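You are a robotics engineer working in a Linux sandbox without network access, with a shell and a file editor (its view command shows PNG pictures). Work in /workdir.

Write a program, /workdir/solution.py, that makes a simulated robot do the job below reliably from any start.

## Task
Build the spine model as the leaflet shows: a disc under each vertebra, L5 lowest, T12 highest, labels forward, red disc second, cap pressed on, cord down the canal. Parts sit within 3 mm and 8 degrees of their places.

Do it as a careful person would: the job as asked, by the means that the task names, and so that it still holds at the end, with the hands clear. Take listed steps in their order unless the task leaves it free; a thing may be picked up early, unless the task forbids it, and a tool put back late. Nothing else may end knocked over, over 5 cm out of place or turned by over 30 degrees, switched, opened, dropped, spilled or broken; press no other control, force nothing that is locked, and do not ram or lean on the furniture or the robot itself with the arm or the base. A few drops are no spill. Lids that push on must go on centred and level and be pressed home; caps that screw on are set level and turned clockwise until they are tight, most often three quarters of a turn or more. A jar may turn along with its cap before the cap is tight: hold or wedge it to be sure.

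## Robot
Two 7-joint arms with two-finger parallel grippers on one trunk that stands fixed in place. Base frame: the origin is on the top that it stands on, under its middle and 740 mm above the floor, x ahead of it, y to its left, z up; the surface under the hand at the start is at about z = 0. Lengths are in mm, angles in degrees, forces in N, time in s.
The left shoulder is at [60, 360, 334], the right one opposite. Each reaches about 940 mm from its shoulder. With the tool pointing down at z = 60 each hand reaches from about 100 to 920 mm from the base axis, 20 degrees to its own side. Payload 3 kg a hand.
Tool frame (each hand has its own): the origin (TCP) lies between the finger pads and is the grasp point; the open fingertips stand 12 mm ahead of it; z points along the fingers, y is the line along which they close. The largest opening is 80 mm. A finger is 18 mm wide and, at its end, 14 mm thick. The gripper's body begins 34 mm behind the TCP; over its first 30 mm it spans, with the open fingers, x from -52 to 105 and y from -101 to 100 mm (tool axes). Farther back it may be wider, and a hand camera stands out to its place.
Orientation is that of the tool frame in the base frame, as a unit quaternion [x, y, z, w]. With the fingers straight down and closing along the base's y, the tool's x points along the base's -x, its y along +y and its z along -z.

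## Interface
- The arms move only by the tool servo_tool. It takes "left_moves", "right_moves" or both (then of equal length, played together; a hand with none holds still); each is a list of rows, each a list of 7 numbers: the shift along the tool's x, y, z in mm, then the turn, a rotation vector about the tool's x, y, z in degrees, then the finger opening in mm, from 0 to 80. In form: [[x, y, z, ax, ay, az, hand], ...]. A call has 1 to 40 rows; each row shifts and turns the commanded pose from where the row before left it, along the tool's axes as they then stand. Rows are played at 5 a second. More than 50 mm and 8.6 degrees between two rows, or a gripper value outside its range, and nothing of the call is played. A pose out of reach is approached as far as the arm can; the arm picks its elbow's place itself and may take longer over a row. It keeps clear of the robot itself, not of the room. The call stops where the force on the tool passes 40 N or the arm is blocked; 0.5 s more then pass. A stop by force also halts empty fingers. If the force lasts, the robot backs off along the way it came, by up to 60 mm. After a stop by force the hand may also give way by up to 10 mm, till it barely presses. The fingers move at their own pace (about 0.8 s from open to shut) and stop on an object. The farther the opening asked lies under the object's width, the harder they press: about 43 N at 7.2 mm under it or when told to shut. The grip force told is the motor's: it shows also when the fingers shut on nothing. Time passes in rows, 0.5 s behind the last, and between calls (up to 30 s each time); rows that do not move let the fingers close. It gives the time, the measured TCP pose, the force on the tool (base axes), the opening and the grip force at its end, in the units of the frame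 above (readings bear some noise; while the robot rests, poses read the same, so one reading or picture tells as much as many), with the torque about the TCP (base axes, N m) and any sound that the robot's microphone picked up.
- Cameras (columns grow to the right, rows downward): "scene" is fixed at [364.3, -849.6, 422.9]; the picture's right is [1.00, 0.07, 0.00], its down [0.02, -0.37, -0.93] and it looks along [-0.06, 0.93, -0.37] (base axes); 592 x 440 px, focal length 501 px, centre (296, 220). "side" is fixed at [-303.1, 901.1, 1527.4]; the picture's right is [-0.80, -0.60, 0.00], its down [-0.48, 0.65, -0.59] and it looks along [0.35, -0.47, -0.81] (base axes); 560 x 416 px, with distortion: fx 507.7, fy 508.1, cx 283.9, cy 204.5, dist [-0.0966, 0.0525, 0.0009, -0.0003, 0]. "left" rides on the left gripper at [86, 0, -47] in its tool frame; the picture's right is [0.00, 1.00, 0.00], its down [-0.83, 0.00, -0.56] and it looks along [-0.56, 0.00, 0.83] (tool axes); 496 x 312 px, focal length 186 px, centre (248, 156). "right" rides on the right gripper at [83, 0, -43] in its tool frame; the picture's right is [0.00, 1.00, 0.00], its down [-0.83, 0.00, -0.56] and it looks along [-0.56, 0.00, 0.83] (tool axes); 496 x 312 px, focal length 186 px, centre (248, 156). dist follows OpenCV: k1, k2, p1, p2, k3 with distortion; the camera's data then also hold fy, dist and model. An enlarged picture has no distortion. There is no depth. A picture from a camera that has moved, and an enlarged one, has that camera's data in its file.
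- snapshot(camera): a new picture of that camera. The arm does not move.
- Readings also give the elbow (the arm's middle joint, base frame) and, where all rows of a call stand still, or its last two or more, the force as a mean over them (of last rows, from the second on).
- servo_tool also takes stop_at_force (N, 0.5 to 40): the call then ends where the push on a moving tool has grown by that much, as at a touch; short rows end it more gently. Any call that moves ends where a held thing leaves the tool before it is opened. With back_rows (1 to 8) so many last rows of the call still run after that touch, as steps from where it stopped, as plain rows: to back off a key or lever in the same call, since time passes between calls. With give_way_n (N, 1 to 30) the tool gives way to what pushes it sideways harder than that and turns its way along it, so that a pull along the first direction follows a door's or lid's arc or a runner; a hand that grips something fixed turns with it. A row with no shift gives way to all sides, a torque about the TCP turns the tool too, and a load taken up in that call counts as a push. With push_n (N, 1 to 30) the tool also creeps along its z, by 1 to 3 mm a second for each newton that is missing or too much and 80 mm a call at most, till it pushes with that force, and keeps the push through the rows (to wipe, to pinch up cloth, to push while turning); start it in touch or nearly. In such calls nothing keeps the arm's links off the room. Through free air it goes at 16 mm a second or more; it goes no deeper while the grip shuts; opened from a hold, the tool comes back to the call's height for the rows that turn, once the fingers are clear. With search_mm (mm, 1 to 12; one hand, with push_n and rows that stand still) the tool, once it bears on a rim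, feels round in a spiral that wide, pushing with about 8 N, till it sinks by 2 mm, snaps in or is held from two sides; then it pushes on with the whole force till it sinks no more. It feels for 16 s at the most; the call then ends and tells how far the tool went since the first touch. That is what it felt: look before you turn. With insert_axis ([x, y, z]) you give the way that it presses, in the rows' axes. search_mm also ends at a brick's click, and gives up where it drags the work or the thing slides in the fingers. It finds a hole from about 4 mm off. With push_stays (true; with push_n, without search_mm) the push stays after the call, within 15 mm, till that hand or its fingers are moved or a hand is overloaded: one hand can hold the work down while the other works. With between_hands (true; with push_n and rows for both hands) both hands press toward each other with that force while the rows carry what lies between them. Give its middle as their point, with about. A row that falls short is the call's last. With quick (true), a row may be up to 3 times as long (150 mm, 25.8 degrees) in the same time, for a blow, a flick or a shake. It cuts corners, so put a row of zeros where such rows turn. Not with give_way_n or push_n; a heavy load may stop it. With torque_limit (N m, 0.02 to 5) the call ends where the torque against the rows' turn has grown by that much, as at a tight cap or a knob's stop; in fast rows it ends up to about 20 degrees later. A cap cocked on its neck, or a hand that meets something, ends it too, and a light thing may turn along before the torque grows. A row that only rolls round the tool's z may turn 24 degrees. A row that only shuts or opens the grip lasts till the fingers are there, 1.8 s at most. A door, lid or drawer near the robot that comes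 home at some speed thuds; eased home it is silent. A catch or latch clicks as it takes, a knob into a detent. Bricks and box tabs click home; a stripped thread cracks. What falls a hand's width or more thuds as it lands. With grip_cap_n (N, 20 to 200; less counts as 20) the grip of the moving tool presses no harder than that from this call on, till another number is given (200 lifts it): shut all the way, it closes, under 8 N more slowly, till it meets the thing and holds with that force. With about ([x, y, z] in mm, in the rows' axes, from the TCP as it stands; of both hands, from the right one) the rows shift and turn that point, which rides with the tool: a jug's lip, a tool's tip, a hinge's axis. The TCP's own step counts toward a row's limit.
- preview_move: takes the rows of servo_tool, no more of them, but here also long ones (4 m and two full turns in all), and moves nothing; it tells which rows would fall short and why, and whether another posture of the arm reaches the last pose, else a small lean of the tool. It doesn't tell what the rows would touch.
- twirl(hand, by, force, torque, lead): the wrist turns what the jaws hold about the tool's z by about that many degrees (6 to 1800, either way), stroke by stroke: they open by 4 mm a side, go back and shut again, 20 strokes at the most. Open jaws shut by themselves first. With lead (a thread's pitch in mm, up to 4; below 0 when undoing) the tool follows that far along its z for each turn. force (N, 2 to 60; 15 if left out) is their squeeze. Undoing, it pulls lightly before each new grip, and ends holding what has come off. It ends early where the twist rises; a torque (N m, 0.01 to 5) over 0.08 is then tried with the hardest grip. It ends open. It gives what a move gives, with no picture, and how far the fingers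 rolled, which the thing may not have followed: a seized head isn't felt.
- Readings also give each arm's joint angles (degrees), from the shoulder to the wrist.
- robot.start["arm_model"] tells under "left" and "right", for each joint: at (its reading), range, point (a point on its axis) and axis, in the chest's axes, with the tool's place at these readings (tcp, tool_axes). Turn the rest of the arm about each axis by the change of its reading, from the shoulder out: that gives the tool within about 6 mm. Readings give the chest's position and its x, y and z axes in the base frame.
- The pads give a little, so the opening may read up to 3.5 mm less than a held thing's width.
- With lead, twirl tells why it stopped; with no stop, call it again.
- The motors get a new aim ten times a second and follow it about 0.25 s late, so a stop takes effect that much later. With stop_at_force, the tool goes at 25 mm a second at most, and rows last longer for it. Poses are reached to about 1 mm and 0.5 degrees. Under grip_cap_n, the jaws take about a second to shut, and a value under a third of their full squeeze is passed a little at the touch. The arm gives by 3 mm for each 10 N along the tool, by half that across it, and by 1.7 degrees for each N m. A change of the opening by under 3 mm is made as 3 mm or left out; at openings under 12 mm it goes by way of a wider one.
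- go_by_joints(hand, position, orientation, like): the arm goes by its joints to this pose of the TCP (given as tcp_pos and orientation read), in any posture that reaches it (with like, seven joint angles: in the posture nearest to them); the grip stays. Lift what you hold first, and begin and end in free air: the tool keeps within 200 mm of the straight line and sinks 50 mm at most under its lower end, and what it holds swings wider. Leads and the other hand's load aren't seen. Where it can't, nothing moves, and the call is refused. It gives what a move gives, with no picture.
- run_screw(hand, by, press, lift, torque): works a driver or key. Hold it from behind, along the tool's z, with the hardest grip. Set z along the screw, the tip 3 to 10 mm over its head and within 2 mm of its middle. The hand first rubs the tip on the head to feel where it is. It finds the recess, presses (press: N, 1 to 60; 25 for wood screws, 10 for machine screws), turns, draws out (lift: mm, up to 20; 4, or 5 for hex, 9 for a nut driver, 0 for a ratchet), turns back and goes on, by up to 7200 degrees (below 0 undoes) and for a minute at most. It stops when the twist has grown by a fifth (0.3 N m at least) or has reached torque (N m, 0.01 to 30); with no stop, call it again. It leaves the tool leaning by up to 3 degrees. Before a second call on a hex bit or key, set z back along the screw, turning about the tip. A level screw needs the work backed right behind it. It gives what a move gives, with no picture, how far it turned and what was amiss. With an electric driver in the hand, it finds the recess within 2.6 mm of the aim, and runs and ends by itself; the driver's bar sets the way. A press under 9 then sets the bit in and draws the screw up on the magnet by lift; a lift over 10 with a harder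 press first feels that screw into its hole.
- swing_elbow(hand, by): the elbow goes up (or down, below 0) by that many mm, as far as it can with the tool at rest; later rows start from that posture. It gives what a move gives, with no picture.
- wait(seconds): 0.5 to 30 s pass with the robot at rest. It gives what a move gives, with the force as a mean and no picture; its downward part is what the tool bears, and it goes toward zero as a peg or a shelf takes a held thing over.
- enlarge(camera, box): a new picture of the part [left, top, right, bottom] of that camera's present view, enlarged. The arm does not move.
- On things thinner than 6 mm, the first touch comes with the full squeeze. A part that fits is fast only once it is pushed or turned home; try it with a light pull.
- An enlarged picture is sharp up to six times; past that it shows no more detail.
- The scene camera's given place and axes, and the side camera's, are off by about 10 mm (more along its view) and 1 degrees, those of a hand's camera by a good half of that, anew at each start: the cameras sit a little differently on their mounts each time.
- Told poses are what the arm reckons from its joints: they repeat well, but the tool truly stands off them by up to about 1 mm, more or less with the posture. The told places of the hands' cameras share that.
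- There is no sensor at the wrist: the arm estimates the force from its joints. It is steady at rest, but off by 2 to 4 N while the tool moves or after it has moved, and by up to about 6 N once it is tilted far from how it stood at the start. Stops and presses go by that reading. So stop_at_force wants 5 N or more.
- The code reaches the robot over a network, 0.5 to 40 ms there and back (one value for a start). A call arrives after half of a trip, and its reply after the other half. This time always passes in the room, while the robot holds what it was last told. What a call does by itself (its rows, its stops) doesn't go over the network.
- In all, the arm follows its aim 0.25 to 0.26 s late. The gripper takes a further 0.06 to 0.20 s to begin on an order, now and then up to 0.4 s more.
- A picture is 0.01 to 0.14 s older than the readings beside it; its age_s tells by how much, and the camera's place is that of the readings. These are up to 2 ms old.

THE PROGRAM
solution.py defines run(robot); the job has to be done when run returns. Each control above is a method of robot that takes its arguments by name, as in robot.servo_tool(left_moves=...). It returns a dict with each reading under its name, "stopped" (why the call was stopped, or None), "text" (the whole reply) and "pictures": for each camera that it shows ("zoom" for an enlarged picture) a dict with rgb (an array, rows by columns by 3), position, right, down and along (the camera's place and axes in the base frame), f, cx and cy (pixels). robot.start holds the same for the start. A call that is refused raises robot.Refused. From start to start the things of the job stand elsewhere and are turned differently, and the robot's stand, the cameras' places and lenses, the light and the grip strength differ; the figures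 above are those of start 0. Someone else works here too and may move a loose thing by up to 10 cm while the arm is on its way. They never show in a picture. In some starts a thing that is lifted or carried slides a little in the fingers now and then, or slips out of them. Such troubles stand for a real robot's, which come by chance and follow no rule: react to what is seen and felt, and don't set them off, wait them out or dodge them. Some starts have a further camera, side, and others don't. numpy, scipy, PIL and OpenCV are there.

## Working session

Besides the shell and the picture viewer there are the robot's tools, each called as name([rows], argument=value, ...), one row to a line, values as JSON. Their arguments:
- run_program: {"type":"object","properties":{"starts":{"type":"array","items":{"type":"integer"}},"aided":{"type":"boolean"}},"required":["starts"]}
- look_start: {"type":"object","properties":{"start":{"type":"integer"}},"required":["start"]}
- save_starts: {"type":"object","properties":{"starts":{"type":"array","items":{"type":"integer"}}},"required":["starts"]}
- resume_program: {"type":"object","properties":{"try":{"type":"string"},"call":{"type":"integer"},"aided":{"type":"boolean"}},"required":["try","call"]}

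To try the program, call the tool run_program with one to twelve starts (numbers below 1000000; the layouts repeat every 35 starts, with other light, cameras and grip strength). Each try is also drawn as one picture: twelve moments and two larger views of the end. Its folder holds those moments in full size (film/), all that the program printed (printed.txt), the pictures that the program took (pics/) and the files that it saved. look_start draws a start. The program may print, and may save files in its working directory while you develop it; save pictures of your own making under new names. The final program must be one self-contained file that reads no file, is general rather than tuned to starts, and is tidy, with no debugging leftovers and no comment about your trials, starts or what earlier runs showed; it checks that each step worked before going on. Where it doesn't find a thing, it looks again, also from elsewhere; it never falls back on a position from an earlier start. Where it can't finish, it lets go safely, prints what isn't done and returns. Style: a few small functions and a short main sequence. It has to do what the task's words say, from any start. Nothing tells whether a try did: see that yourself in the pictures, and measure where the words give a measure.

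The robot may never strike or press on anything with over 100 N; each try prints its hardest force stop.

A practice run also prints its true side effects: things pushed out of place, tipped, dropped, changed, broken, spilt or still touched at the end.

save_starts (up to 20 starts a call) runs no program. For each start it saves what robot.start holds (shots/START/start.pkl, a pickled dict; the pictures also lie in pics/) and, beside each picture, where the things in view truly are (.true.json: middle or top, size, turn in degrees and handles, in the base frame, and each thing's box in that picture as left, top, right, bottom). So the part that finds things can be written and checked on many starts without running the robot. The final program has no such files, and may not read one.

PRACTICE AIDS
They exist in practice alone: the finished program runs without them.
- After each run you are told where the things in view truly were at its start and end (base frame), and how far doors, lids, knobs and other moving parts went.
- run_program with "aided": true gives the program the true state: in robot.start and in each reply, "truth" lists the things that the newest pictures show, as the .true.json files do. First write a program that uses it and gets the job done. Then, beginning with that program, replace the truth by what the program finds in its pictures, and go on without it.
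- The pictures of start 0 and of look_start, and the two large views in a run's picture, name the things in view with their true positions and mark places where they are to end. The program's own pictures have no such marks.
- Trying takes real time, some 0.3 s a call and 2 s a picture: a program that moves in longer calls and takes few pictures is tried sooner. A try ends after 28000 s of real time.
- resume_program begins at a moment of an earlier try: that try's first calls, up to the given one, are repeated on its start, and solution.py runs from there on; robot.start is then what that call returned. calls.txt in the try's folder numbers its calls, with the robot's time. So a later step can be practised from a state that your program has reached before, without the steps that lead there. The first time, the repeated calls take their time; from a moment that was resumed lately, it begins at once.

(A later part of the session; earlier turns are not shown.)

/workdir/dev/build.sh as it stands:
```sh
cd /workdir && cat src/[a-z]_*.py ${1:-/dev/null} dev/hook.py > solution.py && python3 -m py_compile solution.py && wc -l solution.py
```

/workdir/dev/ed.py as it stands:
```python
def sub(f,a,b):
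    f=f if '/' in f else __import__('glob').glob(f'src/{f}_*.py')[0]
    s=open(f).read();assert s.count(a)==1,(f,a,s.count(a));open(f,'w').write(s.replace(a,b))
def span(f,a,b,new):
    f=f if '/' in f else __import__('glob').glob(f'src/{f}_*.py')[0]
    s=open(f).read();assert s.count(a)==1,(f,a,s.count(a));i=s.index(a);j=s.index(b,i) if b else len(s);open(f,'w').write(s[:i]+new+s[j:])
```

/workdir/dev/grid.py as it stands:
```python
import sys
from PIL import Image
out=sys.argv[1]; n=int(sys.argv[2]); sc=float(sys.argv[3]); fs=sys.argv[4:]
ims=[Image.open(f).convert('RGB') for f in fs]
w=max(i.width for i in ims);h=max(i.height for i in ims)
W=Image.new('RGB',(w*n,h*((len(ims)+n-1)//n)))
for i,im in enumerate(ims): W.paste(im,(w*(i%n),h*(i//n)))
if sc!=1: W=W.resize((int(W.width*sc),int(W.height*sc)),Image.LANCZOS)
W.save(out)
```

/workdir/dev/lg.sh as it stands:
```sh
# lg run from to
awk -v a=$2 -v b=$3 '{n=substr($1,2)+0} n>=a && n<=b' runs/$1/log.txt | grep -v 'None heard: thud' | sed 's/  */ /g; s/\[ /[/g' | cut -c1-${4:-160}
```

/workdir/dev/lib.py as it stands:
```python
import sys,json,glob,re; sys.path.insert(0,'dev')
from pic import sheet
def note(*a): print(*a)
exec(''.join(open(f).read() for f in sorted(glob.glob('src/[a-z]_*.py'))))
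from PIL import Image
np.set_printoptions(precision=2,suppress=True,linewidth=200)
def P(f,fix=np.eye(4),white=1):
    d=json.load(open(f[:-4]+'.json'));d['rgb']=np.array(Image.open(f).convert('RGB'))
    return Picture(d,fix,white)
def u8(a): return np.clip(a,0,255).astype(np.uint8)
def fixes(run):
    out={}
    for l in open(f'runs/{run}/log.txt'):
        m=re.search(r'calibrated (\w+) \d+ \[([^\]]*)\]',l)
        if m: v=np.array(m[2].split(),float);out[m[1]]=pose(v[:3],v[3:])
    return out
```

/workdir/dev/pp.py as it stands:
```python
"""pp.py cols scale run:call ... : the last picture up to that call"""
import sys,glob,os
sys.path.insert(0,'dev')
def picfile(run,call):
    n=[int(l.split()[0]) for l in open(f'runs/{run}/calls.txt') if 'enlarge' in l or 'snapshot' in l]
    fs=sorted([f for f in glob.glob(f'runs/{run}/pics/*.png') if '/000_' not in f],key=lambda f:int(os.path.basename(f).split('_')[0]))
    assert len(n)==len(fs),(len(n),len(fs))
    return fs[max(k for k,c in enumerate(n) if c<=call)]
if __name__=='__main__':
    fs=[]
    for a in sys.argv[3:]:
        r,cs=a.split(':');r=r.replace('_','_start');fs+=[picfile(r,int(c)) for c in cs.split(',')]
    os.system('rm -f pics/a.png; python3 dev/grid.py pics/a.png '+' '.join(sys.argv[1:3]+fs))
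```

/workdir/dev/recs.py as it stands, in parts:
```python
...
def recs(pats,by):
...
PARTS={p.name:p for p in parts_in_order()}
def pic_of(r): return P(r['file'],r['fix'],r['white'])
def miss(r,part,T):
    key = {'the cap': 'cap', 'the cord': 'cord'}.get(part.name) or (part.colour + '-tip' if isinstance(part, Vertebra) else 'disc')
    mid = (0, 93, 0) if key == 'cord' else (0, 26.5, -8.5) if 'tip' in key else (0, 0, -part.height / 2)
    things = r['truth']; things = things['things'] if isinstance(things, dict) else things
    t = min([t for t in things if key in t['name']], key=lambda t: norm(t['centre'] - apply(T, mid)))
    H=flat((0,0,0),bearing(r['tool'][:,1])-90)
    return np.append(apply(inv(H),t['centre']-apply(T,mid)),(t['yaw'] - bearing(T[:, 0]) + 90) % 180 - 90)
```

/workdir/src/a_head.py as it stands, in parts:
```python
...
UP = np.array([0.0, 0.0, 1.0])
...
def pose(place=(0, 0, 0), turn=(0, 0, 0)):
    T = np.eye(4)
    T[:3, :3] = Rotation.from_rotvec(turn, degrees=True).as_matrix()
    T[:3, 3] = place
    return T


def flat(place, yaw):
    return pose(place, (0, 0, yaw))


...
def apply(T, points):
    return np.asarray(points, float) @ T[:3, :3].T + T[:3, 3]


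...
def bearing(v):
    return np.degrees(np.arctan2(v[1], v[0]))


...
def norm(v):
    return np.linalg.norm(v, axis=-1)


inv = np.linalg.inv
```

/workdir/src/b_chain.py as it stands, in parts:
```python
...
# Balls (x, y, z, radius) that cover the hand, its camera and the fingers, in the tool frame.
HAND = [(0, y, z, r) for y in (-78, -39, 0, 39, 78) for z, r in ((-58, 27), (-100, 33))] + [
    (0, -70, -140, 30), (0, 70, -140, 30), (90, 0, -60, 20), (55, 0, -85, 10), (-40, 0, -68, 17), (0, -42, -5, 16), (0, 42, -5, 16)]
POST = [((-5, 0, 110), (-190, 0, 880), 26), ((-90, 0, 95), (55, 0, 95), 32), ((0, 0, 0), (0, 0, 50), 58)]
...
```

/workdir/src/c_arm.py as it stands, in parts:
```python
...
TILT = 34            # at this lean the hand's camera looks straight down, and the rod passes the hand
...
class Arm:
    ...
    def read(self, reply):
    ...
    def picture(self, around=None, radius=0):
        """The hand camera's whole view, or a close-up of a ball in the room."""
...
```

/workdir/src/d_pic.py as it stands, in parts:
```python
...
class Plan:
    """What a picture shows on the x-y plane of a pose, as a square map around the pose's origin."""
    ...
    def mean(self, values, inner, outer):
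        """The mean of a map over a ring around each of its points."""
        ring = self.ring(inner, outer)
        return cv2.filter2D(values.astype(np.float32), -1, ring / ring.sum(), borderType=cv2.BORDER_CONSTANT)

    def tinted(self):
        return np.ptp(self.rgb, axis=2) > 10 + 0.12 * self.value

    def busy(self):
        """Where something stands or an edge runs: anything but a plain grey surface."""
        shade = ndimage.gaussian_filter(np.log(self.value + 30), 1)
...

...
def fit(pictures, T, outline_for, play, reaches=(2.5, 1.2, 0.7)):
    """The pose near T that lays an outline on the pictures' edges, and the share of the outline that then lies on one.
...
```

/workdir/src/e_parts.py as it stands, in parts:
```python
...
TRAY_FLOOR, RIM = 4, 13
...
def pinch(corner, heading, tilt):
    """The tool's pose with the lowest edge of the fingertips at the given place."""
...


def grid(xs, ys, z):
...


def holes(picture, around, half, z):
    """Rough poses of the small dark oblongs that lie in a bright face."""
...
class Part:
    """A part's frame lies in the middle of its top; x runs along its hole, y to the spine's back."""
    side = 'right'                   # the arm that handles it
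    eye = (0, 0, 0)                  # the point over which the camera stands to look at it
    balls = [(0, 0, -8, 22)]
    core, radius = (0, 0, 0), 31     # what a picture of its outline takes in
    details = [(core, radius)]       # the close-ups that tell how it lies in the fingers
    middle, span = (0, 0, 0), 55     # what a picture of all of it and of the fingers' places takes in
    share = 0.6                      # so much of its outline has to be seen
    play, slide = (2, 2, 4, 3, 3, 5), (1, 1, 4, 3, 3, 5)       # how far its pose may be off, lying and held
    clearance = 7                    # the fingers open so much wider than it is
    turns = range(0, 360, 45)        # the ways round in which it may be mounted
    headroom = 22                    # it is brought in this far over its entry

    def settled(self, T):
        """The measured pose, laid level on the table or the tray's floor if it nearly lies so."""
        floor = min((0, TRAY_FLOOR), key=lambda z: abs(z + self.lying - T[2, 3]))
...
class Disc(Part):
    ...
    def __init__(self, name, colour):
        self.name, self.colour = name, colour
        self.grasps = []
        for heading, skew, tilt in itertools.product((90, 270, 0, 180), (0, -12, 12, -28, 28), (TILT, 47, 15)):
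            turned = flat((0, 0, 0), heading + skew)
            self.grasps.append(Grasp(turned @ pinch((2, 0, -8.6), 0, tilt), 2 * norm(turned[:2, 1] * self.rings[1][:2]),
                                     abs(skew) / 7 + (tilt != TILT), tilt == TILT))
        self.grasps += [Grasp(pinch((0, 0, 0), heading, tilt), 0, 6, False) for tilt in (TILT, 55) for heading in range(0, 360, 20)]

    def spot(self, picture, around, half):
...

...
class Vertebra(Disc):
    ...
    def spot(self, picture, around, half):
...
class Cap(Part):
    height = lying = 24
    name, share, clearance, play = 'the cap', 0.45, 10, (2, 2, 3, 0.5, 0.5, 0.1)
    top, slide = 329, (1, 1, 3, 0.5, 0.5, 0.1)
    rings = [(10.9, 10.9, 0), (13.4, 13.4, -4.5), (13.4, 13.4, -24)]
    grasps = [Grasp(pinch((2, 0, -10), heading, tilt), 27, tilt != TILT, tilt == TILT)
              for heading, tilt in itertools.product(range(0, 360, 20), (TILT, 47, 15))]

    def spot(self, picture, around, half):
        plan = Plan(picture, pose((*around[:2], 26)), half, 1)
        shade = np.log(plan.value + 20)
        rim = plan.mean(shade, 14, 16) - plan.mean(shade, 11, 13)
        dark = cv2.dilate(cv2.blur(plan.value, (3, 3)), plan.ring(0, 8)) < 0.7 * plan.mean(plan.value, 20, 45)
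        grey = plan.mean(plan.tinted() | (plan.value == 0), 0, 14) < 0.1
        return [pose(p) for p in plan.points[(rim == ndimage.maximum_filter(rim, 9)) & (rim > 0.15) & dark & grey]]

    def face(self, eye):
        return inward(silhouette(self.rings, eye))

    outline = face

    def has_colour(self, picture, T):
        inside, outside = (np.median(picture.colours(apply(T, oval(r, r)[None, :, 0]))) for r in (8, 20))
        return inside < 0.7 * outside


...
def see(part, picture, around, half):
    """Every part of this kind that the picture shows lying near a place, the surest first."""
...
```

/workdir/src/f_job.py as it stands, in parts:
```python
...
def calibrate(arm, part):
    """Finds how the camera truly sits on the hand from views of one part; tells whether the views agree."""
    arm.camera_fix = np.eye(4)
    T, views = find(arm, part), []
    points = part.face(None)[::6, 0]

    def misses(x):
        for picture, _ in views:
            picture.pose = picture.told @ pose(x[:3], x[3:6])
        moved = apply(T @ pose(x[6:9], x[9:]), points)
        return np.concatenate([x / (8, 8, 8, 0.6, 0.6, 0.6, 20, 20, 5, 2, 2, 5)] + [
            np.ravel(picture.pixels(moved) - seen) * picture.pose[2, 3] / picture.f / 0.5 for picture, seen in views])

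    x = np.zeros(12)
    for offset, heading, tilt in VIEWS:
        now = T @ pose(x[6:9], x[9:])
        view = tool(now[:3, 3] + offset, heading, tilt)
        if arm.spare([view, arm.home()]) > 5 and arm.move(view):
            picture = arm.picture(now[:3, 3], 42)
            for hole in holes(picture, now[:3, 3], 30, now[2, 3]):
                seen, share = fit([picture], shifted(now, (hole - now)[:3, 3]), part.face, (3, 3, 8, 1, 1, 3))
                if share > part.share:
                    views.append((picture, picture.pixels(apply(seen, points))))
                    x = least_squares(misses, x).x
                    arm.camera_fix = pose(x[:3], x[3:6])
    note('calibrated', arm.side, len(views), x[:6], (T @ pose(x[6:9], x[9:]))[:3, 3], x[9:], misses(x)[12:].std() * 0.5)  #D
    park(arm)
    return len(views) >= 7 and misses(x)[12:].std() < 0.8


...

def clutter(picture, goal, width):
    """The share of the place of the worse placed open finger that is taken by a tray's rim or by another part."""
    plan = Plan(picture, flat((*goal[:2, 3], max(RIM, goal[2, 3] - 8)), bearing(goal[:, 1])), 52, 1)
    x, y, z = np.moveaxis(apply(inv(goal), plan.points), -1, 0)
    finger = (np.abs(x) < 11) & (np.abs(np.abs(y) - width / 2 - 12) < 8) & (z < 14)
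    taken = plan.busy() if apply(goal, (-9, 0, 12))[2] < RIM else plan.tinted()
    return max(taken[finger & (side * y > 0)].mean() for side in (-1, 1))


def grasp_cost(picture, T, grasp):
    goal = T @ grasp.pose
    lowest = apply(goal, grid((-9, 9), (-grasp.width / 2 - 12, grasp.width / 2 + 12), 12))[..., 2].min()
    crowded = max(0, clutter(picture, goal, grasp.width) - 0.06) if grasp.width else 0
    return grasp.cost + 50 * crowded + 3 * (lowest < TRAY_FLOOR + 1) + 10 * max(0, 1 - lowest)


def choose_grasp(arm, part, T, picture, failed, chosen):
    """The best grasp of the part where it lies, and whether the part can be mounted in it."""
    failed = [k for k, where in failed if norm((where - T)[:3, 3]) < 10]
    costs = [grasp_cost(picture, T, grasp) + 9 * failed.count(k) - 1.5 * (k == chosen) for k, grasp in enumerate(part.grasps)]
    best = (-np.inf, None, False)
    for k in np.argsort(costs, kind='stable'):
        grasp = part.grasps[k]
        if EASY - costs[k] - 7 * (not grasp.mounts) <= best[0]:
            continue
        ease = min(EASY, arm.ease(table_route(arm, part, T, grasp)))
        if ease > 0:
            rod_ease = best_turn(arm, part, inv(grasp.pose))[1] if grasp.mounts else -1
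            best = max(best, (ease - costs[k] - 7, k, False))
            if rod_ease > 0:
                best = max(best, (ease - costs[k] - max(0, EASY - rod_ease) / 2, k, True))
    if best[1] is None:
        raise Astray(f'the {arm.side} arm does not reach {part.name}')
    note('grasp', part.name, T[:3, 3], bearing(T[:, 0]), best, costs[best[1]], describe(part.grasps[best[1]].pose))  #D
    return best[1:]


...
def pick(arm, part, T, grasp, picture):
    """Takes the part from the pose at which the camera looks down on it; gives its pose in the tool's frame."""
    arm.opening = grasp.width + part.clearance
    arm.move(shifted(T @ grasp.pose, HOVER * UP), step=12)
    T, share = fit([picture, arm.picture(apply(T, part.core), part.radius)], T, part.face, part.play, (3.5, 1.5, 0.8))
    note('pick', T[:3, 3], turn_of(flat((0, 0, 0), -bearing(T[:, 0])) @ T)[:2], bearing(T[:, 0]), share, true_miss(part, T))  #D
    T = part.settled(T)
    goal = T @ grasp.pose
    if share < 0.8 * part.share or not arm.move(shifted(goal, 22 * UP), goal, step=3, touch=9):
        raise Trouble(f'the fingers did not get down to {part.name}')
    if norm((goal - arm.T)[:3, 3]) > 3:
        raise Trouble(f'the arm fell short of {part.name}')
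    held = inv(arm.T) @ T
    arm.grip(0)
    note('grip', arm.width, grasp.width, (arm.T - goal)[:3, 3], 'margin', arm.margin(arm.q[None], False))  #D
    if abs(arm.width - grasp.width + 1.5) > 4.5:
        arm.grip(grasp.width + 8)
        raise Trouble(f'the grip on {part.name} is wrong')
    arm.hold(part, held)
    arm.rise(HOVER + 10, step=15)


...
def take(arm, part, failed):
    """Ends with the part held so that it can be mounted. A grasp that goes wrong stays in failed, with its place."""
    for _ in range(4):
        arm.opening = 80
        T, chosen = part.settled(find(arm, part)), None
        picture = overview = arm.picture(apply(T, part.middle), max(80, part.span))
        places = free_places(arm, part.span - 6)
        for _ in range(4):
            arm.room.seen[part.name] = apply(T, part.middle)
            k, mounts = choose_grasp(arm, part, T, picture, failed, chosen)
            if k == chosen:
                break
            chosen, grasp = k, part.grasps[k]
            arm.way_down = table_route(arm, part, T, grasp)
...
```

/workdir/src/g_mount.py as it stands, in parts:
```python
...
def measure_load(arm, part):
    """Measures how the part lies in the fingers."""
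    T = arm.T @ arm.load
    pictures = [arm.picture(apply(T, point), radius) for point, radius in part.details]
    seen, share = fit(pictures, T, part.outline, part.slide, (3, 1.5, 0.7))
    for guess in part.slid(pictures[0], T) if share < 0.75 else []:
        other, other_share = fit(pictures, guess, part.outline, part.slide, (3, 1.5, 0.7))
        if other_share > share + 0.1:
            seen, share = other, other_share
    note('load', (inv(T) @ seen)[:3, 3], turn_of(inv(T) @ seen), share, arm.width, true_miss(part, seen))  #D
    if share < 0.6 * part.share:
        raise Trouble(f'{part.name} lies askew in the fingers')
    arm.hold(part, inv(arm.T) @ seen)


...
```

```bash
cd /workdir && grep calibrated runs/025_start30/log.txt | sed 's/  */ /g'; grep -h "calibrated" runs/02[015]_*/log.txt | awk '{printf "%s%s:%s ", substr($4,1,1),$5,$NF}'; echo; sh dev/lg.sh 025_start28 528 605 110 | grep -v "] way\|swung\|stopped in\|AGAIN\|stand\|park"; sh dev/lg.sh 025_start25 360 402 110 | grep -v "] way\|swung\|stopped in\|AGAIN\|stand\|park"; rm -f pics/a.png; python3 dev/pp.py 4 0.68 025_30:48,50,54,62 025_25:363,398 025_28:548 025_67:720
```

```text
[41 35s] calibrated right 10 [-4.13 -2.98 4.38 0.29 0.4 -0.58] [ 300.95 -255.36 15.16] [0.63 0.08 0.06] 0.24
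[108 66s] calibrated left 11 [ 2.74 -5.98 6.72 -0.56 0.33 0.55] [324.41 286.65 27.16] [ 0.67 1.73 -1.25] 0.53
[135 92s] calibrated left 11 [ 3.22 -5. 5.99 -0.27 0.27 0.23] [324.59 187.07 27.74] [ 0.74 1.77 -0.04] 0.43
[162 118s] calibrated left 11 [ 2.95 -4.85 6.46 -0.23 0.15 0.37] [324.21 386.43 27.65] [-1.28 -0.31 2.05] 0.52
[164 121s] FAILED the left camera could not be calibrated
r11:0.12 l8:0.23 r11:0.18 l6:0.14 l10:0.24 r11:0.13 l12:0.16 r10:0.12 l9:0.13 r11:0.35 l11:0.21 r11:0.18 l11:0.17 r11:0.16 l11:0.25 r11:0.2 l11:0.49 l12:0.35 r11:0.14 l8:0.2 r11:0.29 l11:0.16 r11:0.13 l12:0.16 r8:0.18 l12:0.22 r11:0.4 l11:0.38 r11:0.26 l11:0.27 r11:0.13 l11:0.15 r11:0.34 l11:0.17 r9:0.14 l11:0.25 r10:0.19 l11:0.19 r9:0.12 l12:0.28 r8:0.09 l12:0.2 r7:5.8 r11:0.24 l11:0.27 r10:0.24 l11:0.53 l11:0.43 l11:0.52 tleft:calibrated r10:0.17 l9:0.22 r11:0.17 l11:0.22 
[530 598s] grasp a blue disc [88.46 -505.3 13.71] 63.7 (-1.0, 88.0, 0.0) 6.0 y-2 h-160 t55
[537 611s] grasp a blue disc [86.17 -504.95 10.31] 64.1 (0.5, 88.0, 0.0) 4.5 y-2 h-160 t55
[539 619s] drag [-1.09 0.39 -0.27] [1. 0.1 1.4] [-20.78 -12. 0. ]
[540 621s] dragged [-20.89 -12.31 -0.57] [3.8 -0.8 5.1] TRUE[0.3 1.5 -0.3] yaw-0 tilt0
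[545 626s] grasp a blue disc [87.47 -505.32 13.71] 63.61 (-1.0, 89.0, 0.0) 6.0 y-3 h-140 t55
[548 633s] grasp a blue disc [85.23 -504.82 10.28] 63.79 (0.5, 89.0, 0.0) 4.5 y-3 h-140 t55
[550 639s] drag [-0.34 0.15 13.07] [0.7 -1.2 4.5] [-24. 0. 0.]
[550 639s] TROUBLE the fingers did not get down to a blue disc
[567 659s] grasp a blue disc [87.26 -505.36 13.68] 63.47 (-1.0, 90.0, 0.0) 6.0 y-4 h-120 t55
[570 667s] grasp a blue disc [85.43 -504.49 10.3 ] 63.29 (0.5, 90.0, 0.0) 4.5 y-4 h-120 t55
[572 672s] drag [-0.3 -0.91 14.14] [0.9 -0.9 3.8] [-23.18 -6.21 0. ]
[572 672s] TROUBLE the fingers did not get down to a blue disc
[586 687s] grasp a blue disc [86.97 -505.48 13.72] 63.72 (-3.1, 91.0, 0.0) 6.0 y-5 h-100 t55
[588 694s] grasp a blue disc [85.21 -505.01 10.26] 63.62 (-2.3, 45.0, 1.0) 3.0 y0 h180 t34
[599 714s] grasp a blue disc [84.81 -504.48 10.3 ] 64.06 (-0.8, 45.0, 1.0) 1.5 y0 h180 t34
[601 719s] pick [84.88 -504.46 10.75] [0.31 0.57] 64.24 0.91 TRUE[0.5 0.1 -0.7] yaw-0 tilt0
[603 724s] grip 31.5 33.0 [-0.24 1.19 -0.17] margin [0.5]
[363 399s] grasp a blue disc [227.41 -345.21 14.04] 60.2 (11.8, 21.0, 1.0) 0.21 y-1 h-78 t34
[365 401s] pick [227.45 -345.09 14.02] [0.13 0.48] 59.85 0.94 TRUE[-0.1 0.4 -0. ] yaw0 tilt0
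[366 405s] TROUBLE the fingers did not get down to a blue disc
[388 427s] grasp a blue disc [227.73 -345.18 13.85] 61.0 (8.0, 27.0, 1.0) 4.0 y-1 h-62 t34
[395 434s] grasp a blue disc [227.57 -344.84 14.04] 60.37 (9.5, 27.0, 1.0) 2.5 y-1 h-62 t34
[397 436s] pick [227.46 -344.99 13.67] [-0.29 -0.45] 60.41 0.93 TRUE[-0.3 0.4 0.3] yaw-0 tilt0
[399 446s] grip 42.0 43.47 [-0.41 0.03 -0.1 ] margin [15.73]
[400 448s] TROUBLE a blue disc slipped out of the fingers
```

View /workdir/pics/a.png

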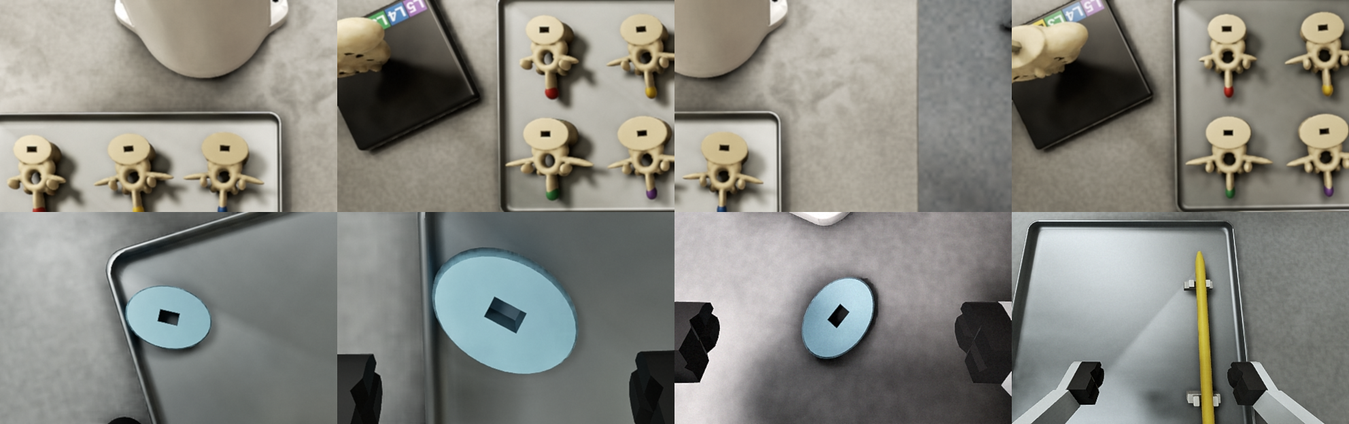

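```bash
cd /workdir && cat > dev/v11.py <<'E'
exec(open('dev/recs.py').read())
for r in list(recs(['025_start30'],['find'])):
    if r['n'] in range(43,52):
        p=pic_of(r);part=PARTS[r['part']];c=np.array([324.,287,28])
        H=[h for h in holes(p,r['around'],160,28) if norm(h[:3,3]-c)<20]
        print(r['id'],r['part'],len(H),[round(fit([p], T, part.face, (4, 4, 1.5, 1, 1, 8), (4, 2, 1.5))[1],2) for T in part.spot(p,r['around'],160)])
sh={}
for r in recs(['021_*','025_*'],['find']):
    part=PARTS[r['part']];p=pic_of(r)
    s=[round(fit([p], T, part.face, (4, 4, 1.5, 1, 1, 8), (4, 2, 1.5))[1],2) for T in part.spot(p,r['around'],160)]
    sh.setdefault(type(part).__name__,[]).extend(s)
for k,v in sh.items(): print(k,len(v),np.sort(v)[:25],np.median(v))
E
cat > dev/v12.py <<'E'
exec(open('dev/recs.py').read())
def bands(picture, goal, width):
    plan = Plan(picture, flat((*goal[:2, 3], max(RIM, goal[2, 3] - 8)), bearing(goal[:, 1])), 52, 0.5)
    x, y, z = np.moveaxis(apply(inv(goal), plan.points), -1, 0)
    taken = plan.busy()
    return np.max([[taken[(np.abs(x) < 11)&(z<14)&(np.abs(side*y-width/2-out)<1.5)].mean() for out in (3.5,6.5,9.5,12.5,15.5,18.5)] for side in (-1, 1)],0)
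V=[]
for r in recs(['021_*','025_*'],['look_closely']):
    part=PARTS[r['part']]
    if type(part)!=Disc: continue
    p=pic_of(r);F=see(part,p,r['T'][:3,3],40)
    if not F: continue
    T=F[0];goal=pinch(T[:3,3]-(0,0,8.6),bearing(-r['tool'][:,0]),34);w=2*norm((inv(T)@goal)[:2,1]*(23,16.5))
    b=bands(p,goal,w);V.append(b)
    if b.max()>0.15: print(r['id'],b)
print(len(V))
E
export OMP_NUM_THREADS=1; python3 dev/v11.py > /tmp/a.txt & python3 dev/v12.py; wait; cat /tmp/a.txt
```

```text
021_10:242 [0.   0.   0.   0.03 0.21 0.29]
021_10:323 [0.   0.   0.   0.13 0.17 0.1 ]
021_10:326 [0.05 0.   0.   0.   0.49 0.41]
021_10:412 [0.16 0.   0.   0.   0.   0.  ]
021_10:507 [0.21 0.   0.   0.   0.   0.01]
021_12:245 [0.   0.   0.   0.   0.22 0.28]
021_12:338 [0.21 0.   0.   0.   0.   0.  ]
021_12:422 [0.   0.   0.   0.   0.   0.27]
021_12:494 [0.   0.   0.   0.05 0.45 0.55]
021_13:81 [0.   0.   0.   0.01 0.07 0.28]
021_13:433 [0.   0.   0.   0.   0.   0.44]
021_13:514 [0.16 0.   0.   0.   0.   0.  ]
021_14:79 [0.   0.   0.   0.   0.03 0.25]
021_14:177 [0.31 0.   0.   0.   0.   0.  ]
021_14:277 [0.   0.   0.   0.   0.   0.21]
021_14:372 [0.37 0.   0.   0.   0.   0.  ]
021_14:466 [0.   0.   0.   0.   0.   0.31]
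021_15:408 [0.18 0.   0.   0.   0.   0.  ]
021_15:485 [0.   0.   0.   0.   0.   0.18]
021_16:275 [0.   0.   0.   0.03 0.24 0.34]
021_16:363 [0.   0.   0.   0.   0.49 0.29]
021_16:456 [0.16 0.   0.   0.   0.   0.03]
021_16:467 [0.   0.   0.   0.   0.   0.23]
021_16:549 [0.25 0.   0.   0.   0.   0.  ]
021_17:155 [0.27 0.   0.   0.   0.   0.  ]
021_17:267 [0.   0.   0.   0.   0.03 0.36]
021_17:277 [0.   0.   0.   0.   0.08 0.25]
021_17:504 [0.   0.   0.   0.   0.   0.28]
021_32:156 [0.29 0.   0.   0.   0.   0.  ]
021_32:255 [0.   0.   0.   0.   0.53 0.41]
021_32:328 [0.19 0.   0.   0.   0.   0.  ]
021_32:419 [0.19 0.   0.   0.   0.   0.11]
021_32:521 [0.16 0.23 0.41 0.47 0.34 0.3 ]
021_32:571 [0.25 0.29 0.27 0.28 0.28 0.27]
021_32:600 [0.   0.05 0.38 0.46 0.37 0.31]
021_32:652 [0.34 0.27 0.28 0.27 0.26 0.27]
021_32:682 [0.   0.06 0.38 0.45 0.36 0.31]
021_32:742 [0.35 0.29 0.27 0.27 0.27 0.27]
021_32:773 [0.   0.04 0.35 0.44 0.37 0.32]
025_25:161 [0.2 0.  0.  0.  0.  0. ]
025_26:84 [0.22 0.   0.   0.   0.   0.  ]
025_26:172 [0.22 0.   0.   0.   0.   0.  ]
025_26:369 [0.   0.   0.   0.   0.   0.31]
025_26:458 [0.17 0.   0.   0.   0.   0.  ]
025_27:149 [0.24 0.   0.   0.   0.   0.  ]
025_27:233 [0.   0.   0.   0.   0.07 0.27]
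025_27:303 [0.33 0.   0.   0.   0.   0.  ]
025_27:306 [0.44 0.   0.   0.   0.   0.  ]
025_27:379 [0.   0.   0.   0.   0.   0.19]
025_28:76 [0.   0.   0.   0.   0.   0.29]
025_28:86 [0.25 0.   0.   0.   0.   0.  ]
025_28:173 [0.25 0.   0.   0.   0.   0.  ]
025_28:255 [0.   0.   0.   0.   0.   0.32]
025_28:331 [0.5 0.  0.  0.  0.  0. ]
025_28:333 [0.45 0.   0.   0.   0.   0.  ]
025_28:454 [0.23 0.02 0.   0.   0.   0.  ]
025_28:537 [0.2 0.  0.  0.  0.  0. ]
025_29:475 [0.2 0.  0.  0.  0.  0. ]
025_34:153 [0.2 0.  0.  0.  0.  0. ]
025_34:156 [0.29 0.   0.   0.   0.   0.  ]
025_34:317 [0.23 0.   0.   0.   0.   0.  ]
025_34:392 [0.9  0.66 0.45 0.24 0.06 0.  ]
025_34:404 [0.   0.   0.   0.   0.01 0.23]
025_34:414 [0.15 0.   0.   0.   0.   0.  ]
025_34:497 [0.17 0.   0.   0.   0.   0.09]
025_67:175 [0.25 0.   0.   0.   0.   0.  ]
025_67:282 [0.   0.   0.   0.17 0.43 0.4 ]
025_67:460 [0.04 0.   0.   0.   0.   0.15]
025_67:534 [0.03 0.47 0.77 0.81 0.45 0.22]
134
025_30:46 L5 1 [np.float64(0.56)]
025_30:47 L5 1 [np.float64(0.54)]
025_30:48 L5 0 []
025_30:49 L5 1 [np.float64(0.44)]
025_30:50 L5 1 [np.float64(0.53)]
025_30:51 L5 0 []
Disc 267 [0.42 0.61 0.61 0.63 0.64 0.69 0.69 0.71 0.72 0.72 0.73 0.73 0.73 0.73 0.73 0.73 0.73 0.73 0.73 0.73 0.74 0.74 0.74 0.74 0.75] 0.92
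Vertebra 133 [0.4  0.43 0.44 0.44 0.48 0.5  0.51 0.52 0.53 0.54 0.54 0.54 0.55 0.55 0.56 0.56 0.56 0.57 0.58 0.58 0.58 0.58 0.6  0.6  0.63] 0.89
Cap 60 [0.06 0.17 0.18 0.24 0.24 0.24 0.25 0.26 0.26 0.26 0.28 0.28 0.29 0.29 0.29 0.31 0.31 0.31 0.31 0.32 0.32 0.33 0.35 0.35 0.35] 0.355
Cord 15 [0.95 0.97 0.97 0.98 0.98 0.98 0.98 0.98 0.98 0.98 0.98 0.98 0.98 0.99 1.  ] 0.98
```

```bash
cd /workdir && cat > dev/v11.py <<'E'
exec(open('dev/recs.py').read())
sh={}
for r in recs(sys.argv[1:],['find','look_closely']):
    part=PARTS[r['part']]
    if r['by']=='find' and type(part)!=Cap: continue
    p=pic_of(r)
    for T in part.spot(p,r['around'],160 if r['by']=='find' else 40):
        T,s=fit([p], T, part.face, (4, 4, 1.5, 1, 1, 8), (4, 2, 1.5))
        try: true=norm(miss(r,part,T)[:2])<15
        except ValueError: true=False
        sh.setdefault((type(part).__name__,r['by'],bool(true)),[]).append(round(s,2))
for k,v in sh.items(): print(k,len(v),np.sort(v)[:30 if k[0]=='Cap' else 8],np.median(v),max(v))
E
export OMP_NUM_THREADS=1; python3 dev/v11.py '021_*' '025_*'
```

```text
('Disc', 'look_closely', True) 134 [0.85 0.85 0.87 0.88 0.89 0.9  0.91 0.91] 0.99 1.0
('Vertebra', 'look_closely', True) 89 [0.84 0.89 0.89 0.9  0.9  0.91 0.92 0.94] 1.0 1.0
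('Cap', 'find', True) 25 [0.28 0.28 0.29 0.31 0.31 0.31 0.35 0.35 0.35 0.79 0.81 0.85 0.85 0.86 0.89 0.89 0.92 0.94 0.96 1.   1.   1.   1.   1.   1.  ] 0.85 1.0
('Cap', 'find', False) 35 [0.06 0.17 0.18 0.24 0.24 0.24 0.25 0.26 0.26 0.26 0.29 0.29 0.31 0.32 0.32 0.33 0.35 0.35 0.35 0.35 0.35 0.36 0.36 0.38 0.38 0.38 0.38 0.4  0.4  0.42] 0.35 0.51
('Cap', 'look_closely', True) 15 [0.86 0.9  0.92 0.93 0.94 0.94 0.96 0.97 0.97 0.97 0.99 0.99 1.   1.   1.  ] 0.97 1.0
('Cord', 'look_closely', True) 14 [0.85 0.97 0.99 1.   1.   1.   1.   1.  ] 1.0 1.0
```

```bash
cd /workdir && grep -h "] pick" runs/02[15]_*/log.txt | sed 's/ TRUE.*//; s/ true.*//' | awk '{print $NF}' | sort -n | head -8 | xargs; python3 - <<'E'
exec(open('dev/ed.py').read())
sub('e',"    share = 0.6                      # so much of its outline has to be seen","    share = 0.35                     # so much of its outline has to be seen to know it")
sub('e',"'the cap', 0.45,","'the cap', 0.6,")
sub('f',"                if share > part.share:","                if share > 0.6:")
sub('f',"share < 0.8 * part.share","share < 0.53")
sub('g',"share < 0.6 * part.share","share < 0.33")
sub('f',"misses(x)[12:].std() < 0.8","misses(x)[12:].std() < 1.8")
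span('f',"def clutter(","def choose_grasp",'''def clutter(picture, goal, width):
    """How much of the open fingers' places is taken by a tray's rim or by another part."""
    plan = Plan(picture, flat((*goal[:2, 3], max(RIM, goal[2, 3] - 8)), bearing(goal[:, 1])), 48, 0.5)
    x, y, z = np.moveaxis(apply(inv(goal), plan.points), -1, 0)
    taken = plan.busy() if apply(goal, (-9, 0, 12))[2] < RIM else plan.tinted()
    bounds = width / 2 + np.linspace(1 + picture.pose[2, 3] / 150, 17, 6)
    strips = np.digitize(y, np.append(-bounds[::-1], bounds)) * (np.abs(x) < 11) * (z < 14)
    shares = ndimage.mean(taken, strips, [[5, 4, 3, 2, 1], [7, 8, 9, 10, 11]])
    return np.maximum(0, shares - np.array([0.45, 0.1, 0.1, 0.15, 0.4])).sum()       # its own shadow lies in the first strip


def grasp_cost(picture, overview, T, grasp):
    """How unwelcome the grasp is, given what lies under the fingers and under the heel of the hand."""
    goal = T @ grasp.pose
    lowest = apply(goal, grid((-9, 9), (-grasp.width / 2 - 12, grasp.width / 2 + 12), 12))[..., 2].min()
    cost = grasp.cost + 3 * (lowest < TRAY_FLOOR + 1) + 10 * max(0, 1 - lowest)
    if grasp.width:
        cost += 35 * clutter(picture, goal, grasp.width)
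    heel = apply(goal, HEEL[:3]) - HEEL[3] * UP
    if heel[2] < 29:
        plan = Plan(overview, pose((*heel[:2], 24)), 20, 2)
        cost += 8 * ((plan.tinted() | (plan.value < 0.35 * np.median(overview.rgb[::8, ::8]))).mean() > 0.12)
    return cost


''')
sub('f',"def choose_grasp(arm, part, T, picture, failed","def choose_grasp(arm, part, T, pictures, failed")
sub('f',"grasp_cost(picture, T, grasp) + 9","grasp_cost(*pictures, T, grasp) + 9")
sub('f',"choose_grasp(arm, part, T, picture, failed","choose_grasp(arm, part, T, (picture, overview), failed")
sub('f',"max(80, part.span))","115)")
sub('b',"HAND = [","HEEL = (-40, 0, -68, 17)\nHAND = [")
sub('b',"(55, 0, -85, 10), (-40, 0, -68, 17),","(55, 0, -85, 10), HEEL,")
sub('e',"tilt), 0, 6, False) for tilt in (TILT, 55)","tilt), 0, 8, False) for tilt in (TILT, 55)")
E
sh dev/build.sh
```

```text
0.58 0.59 0.65 0.67 0.68 0.68 0.69 0.69
1344 solution.py
```

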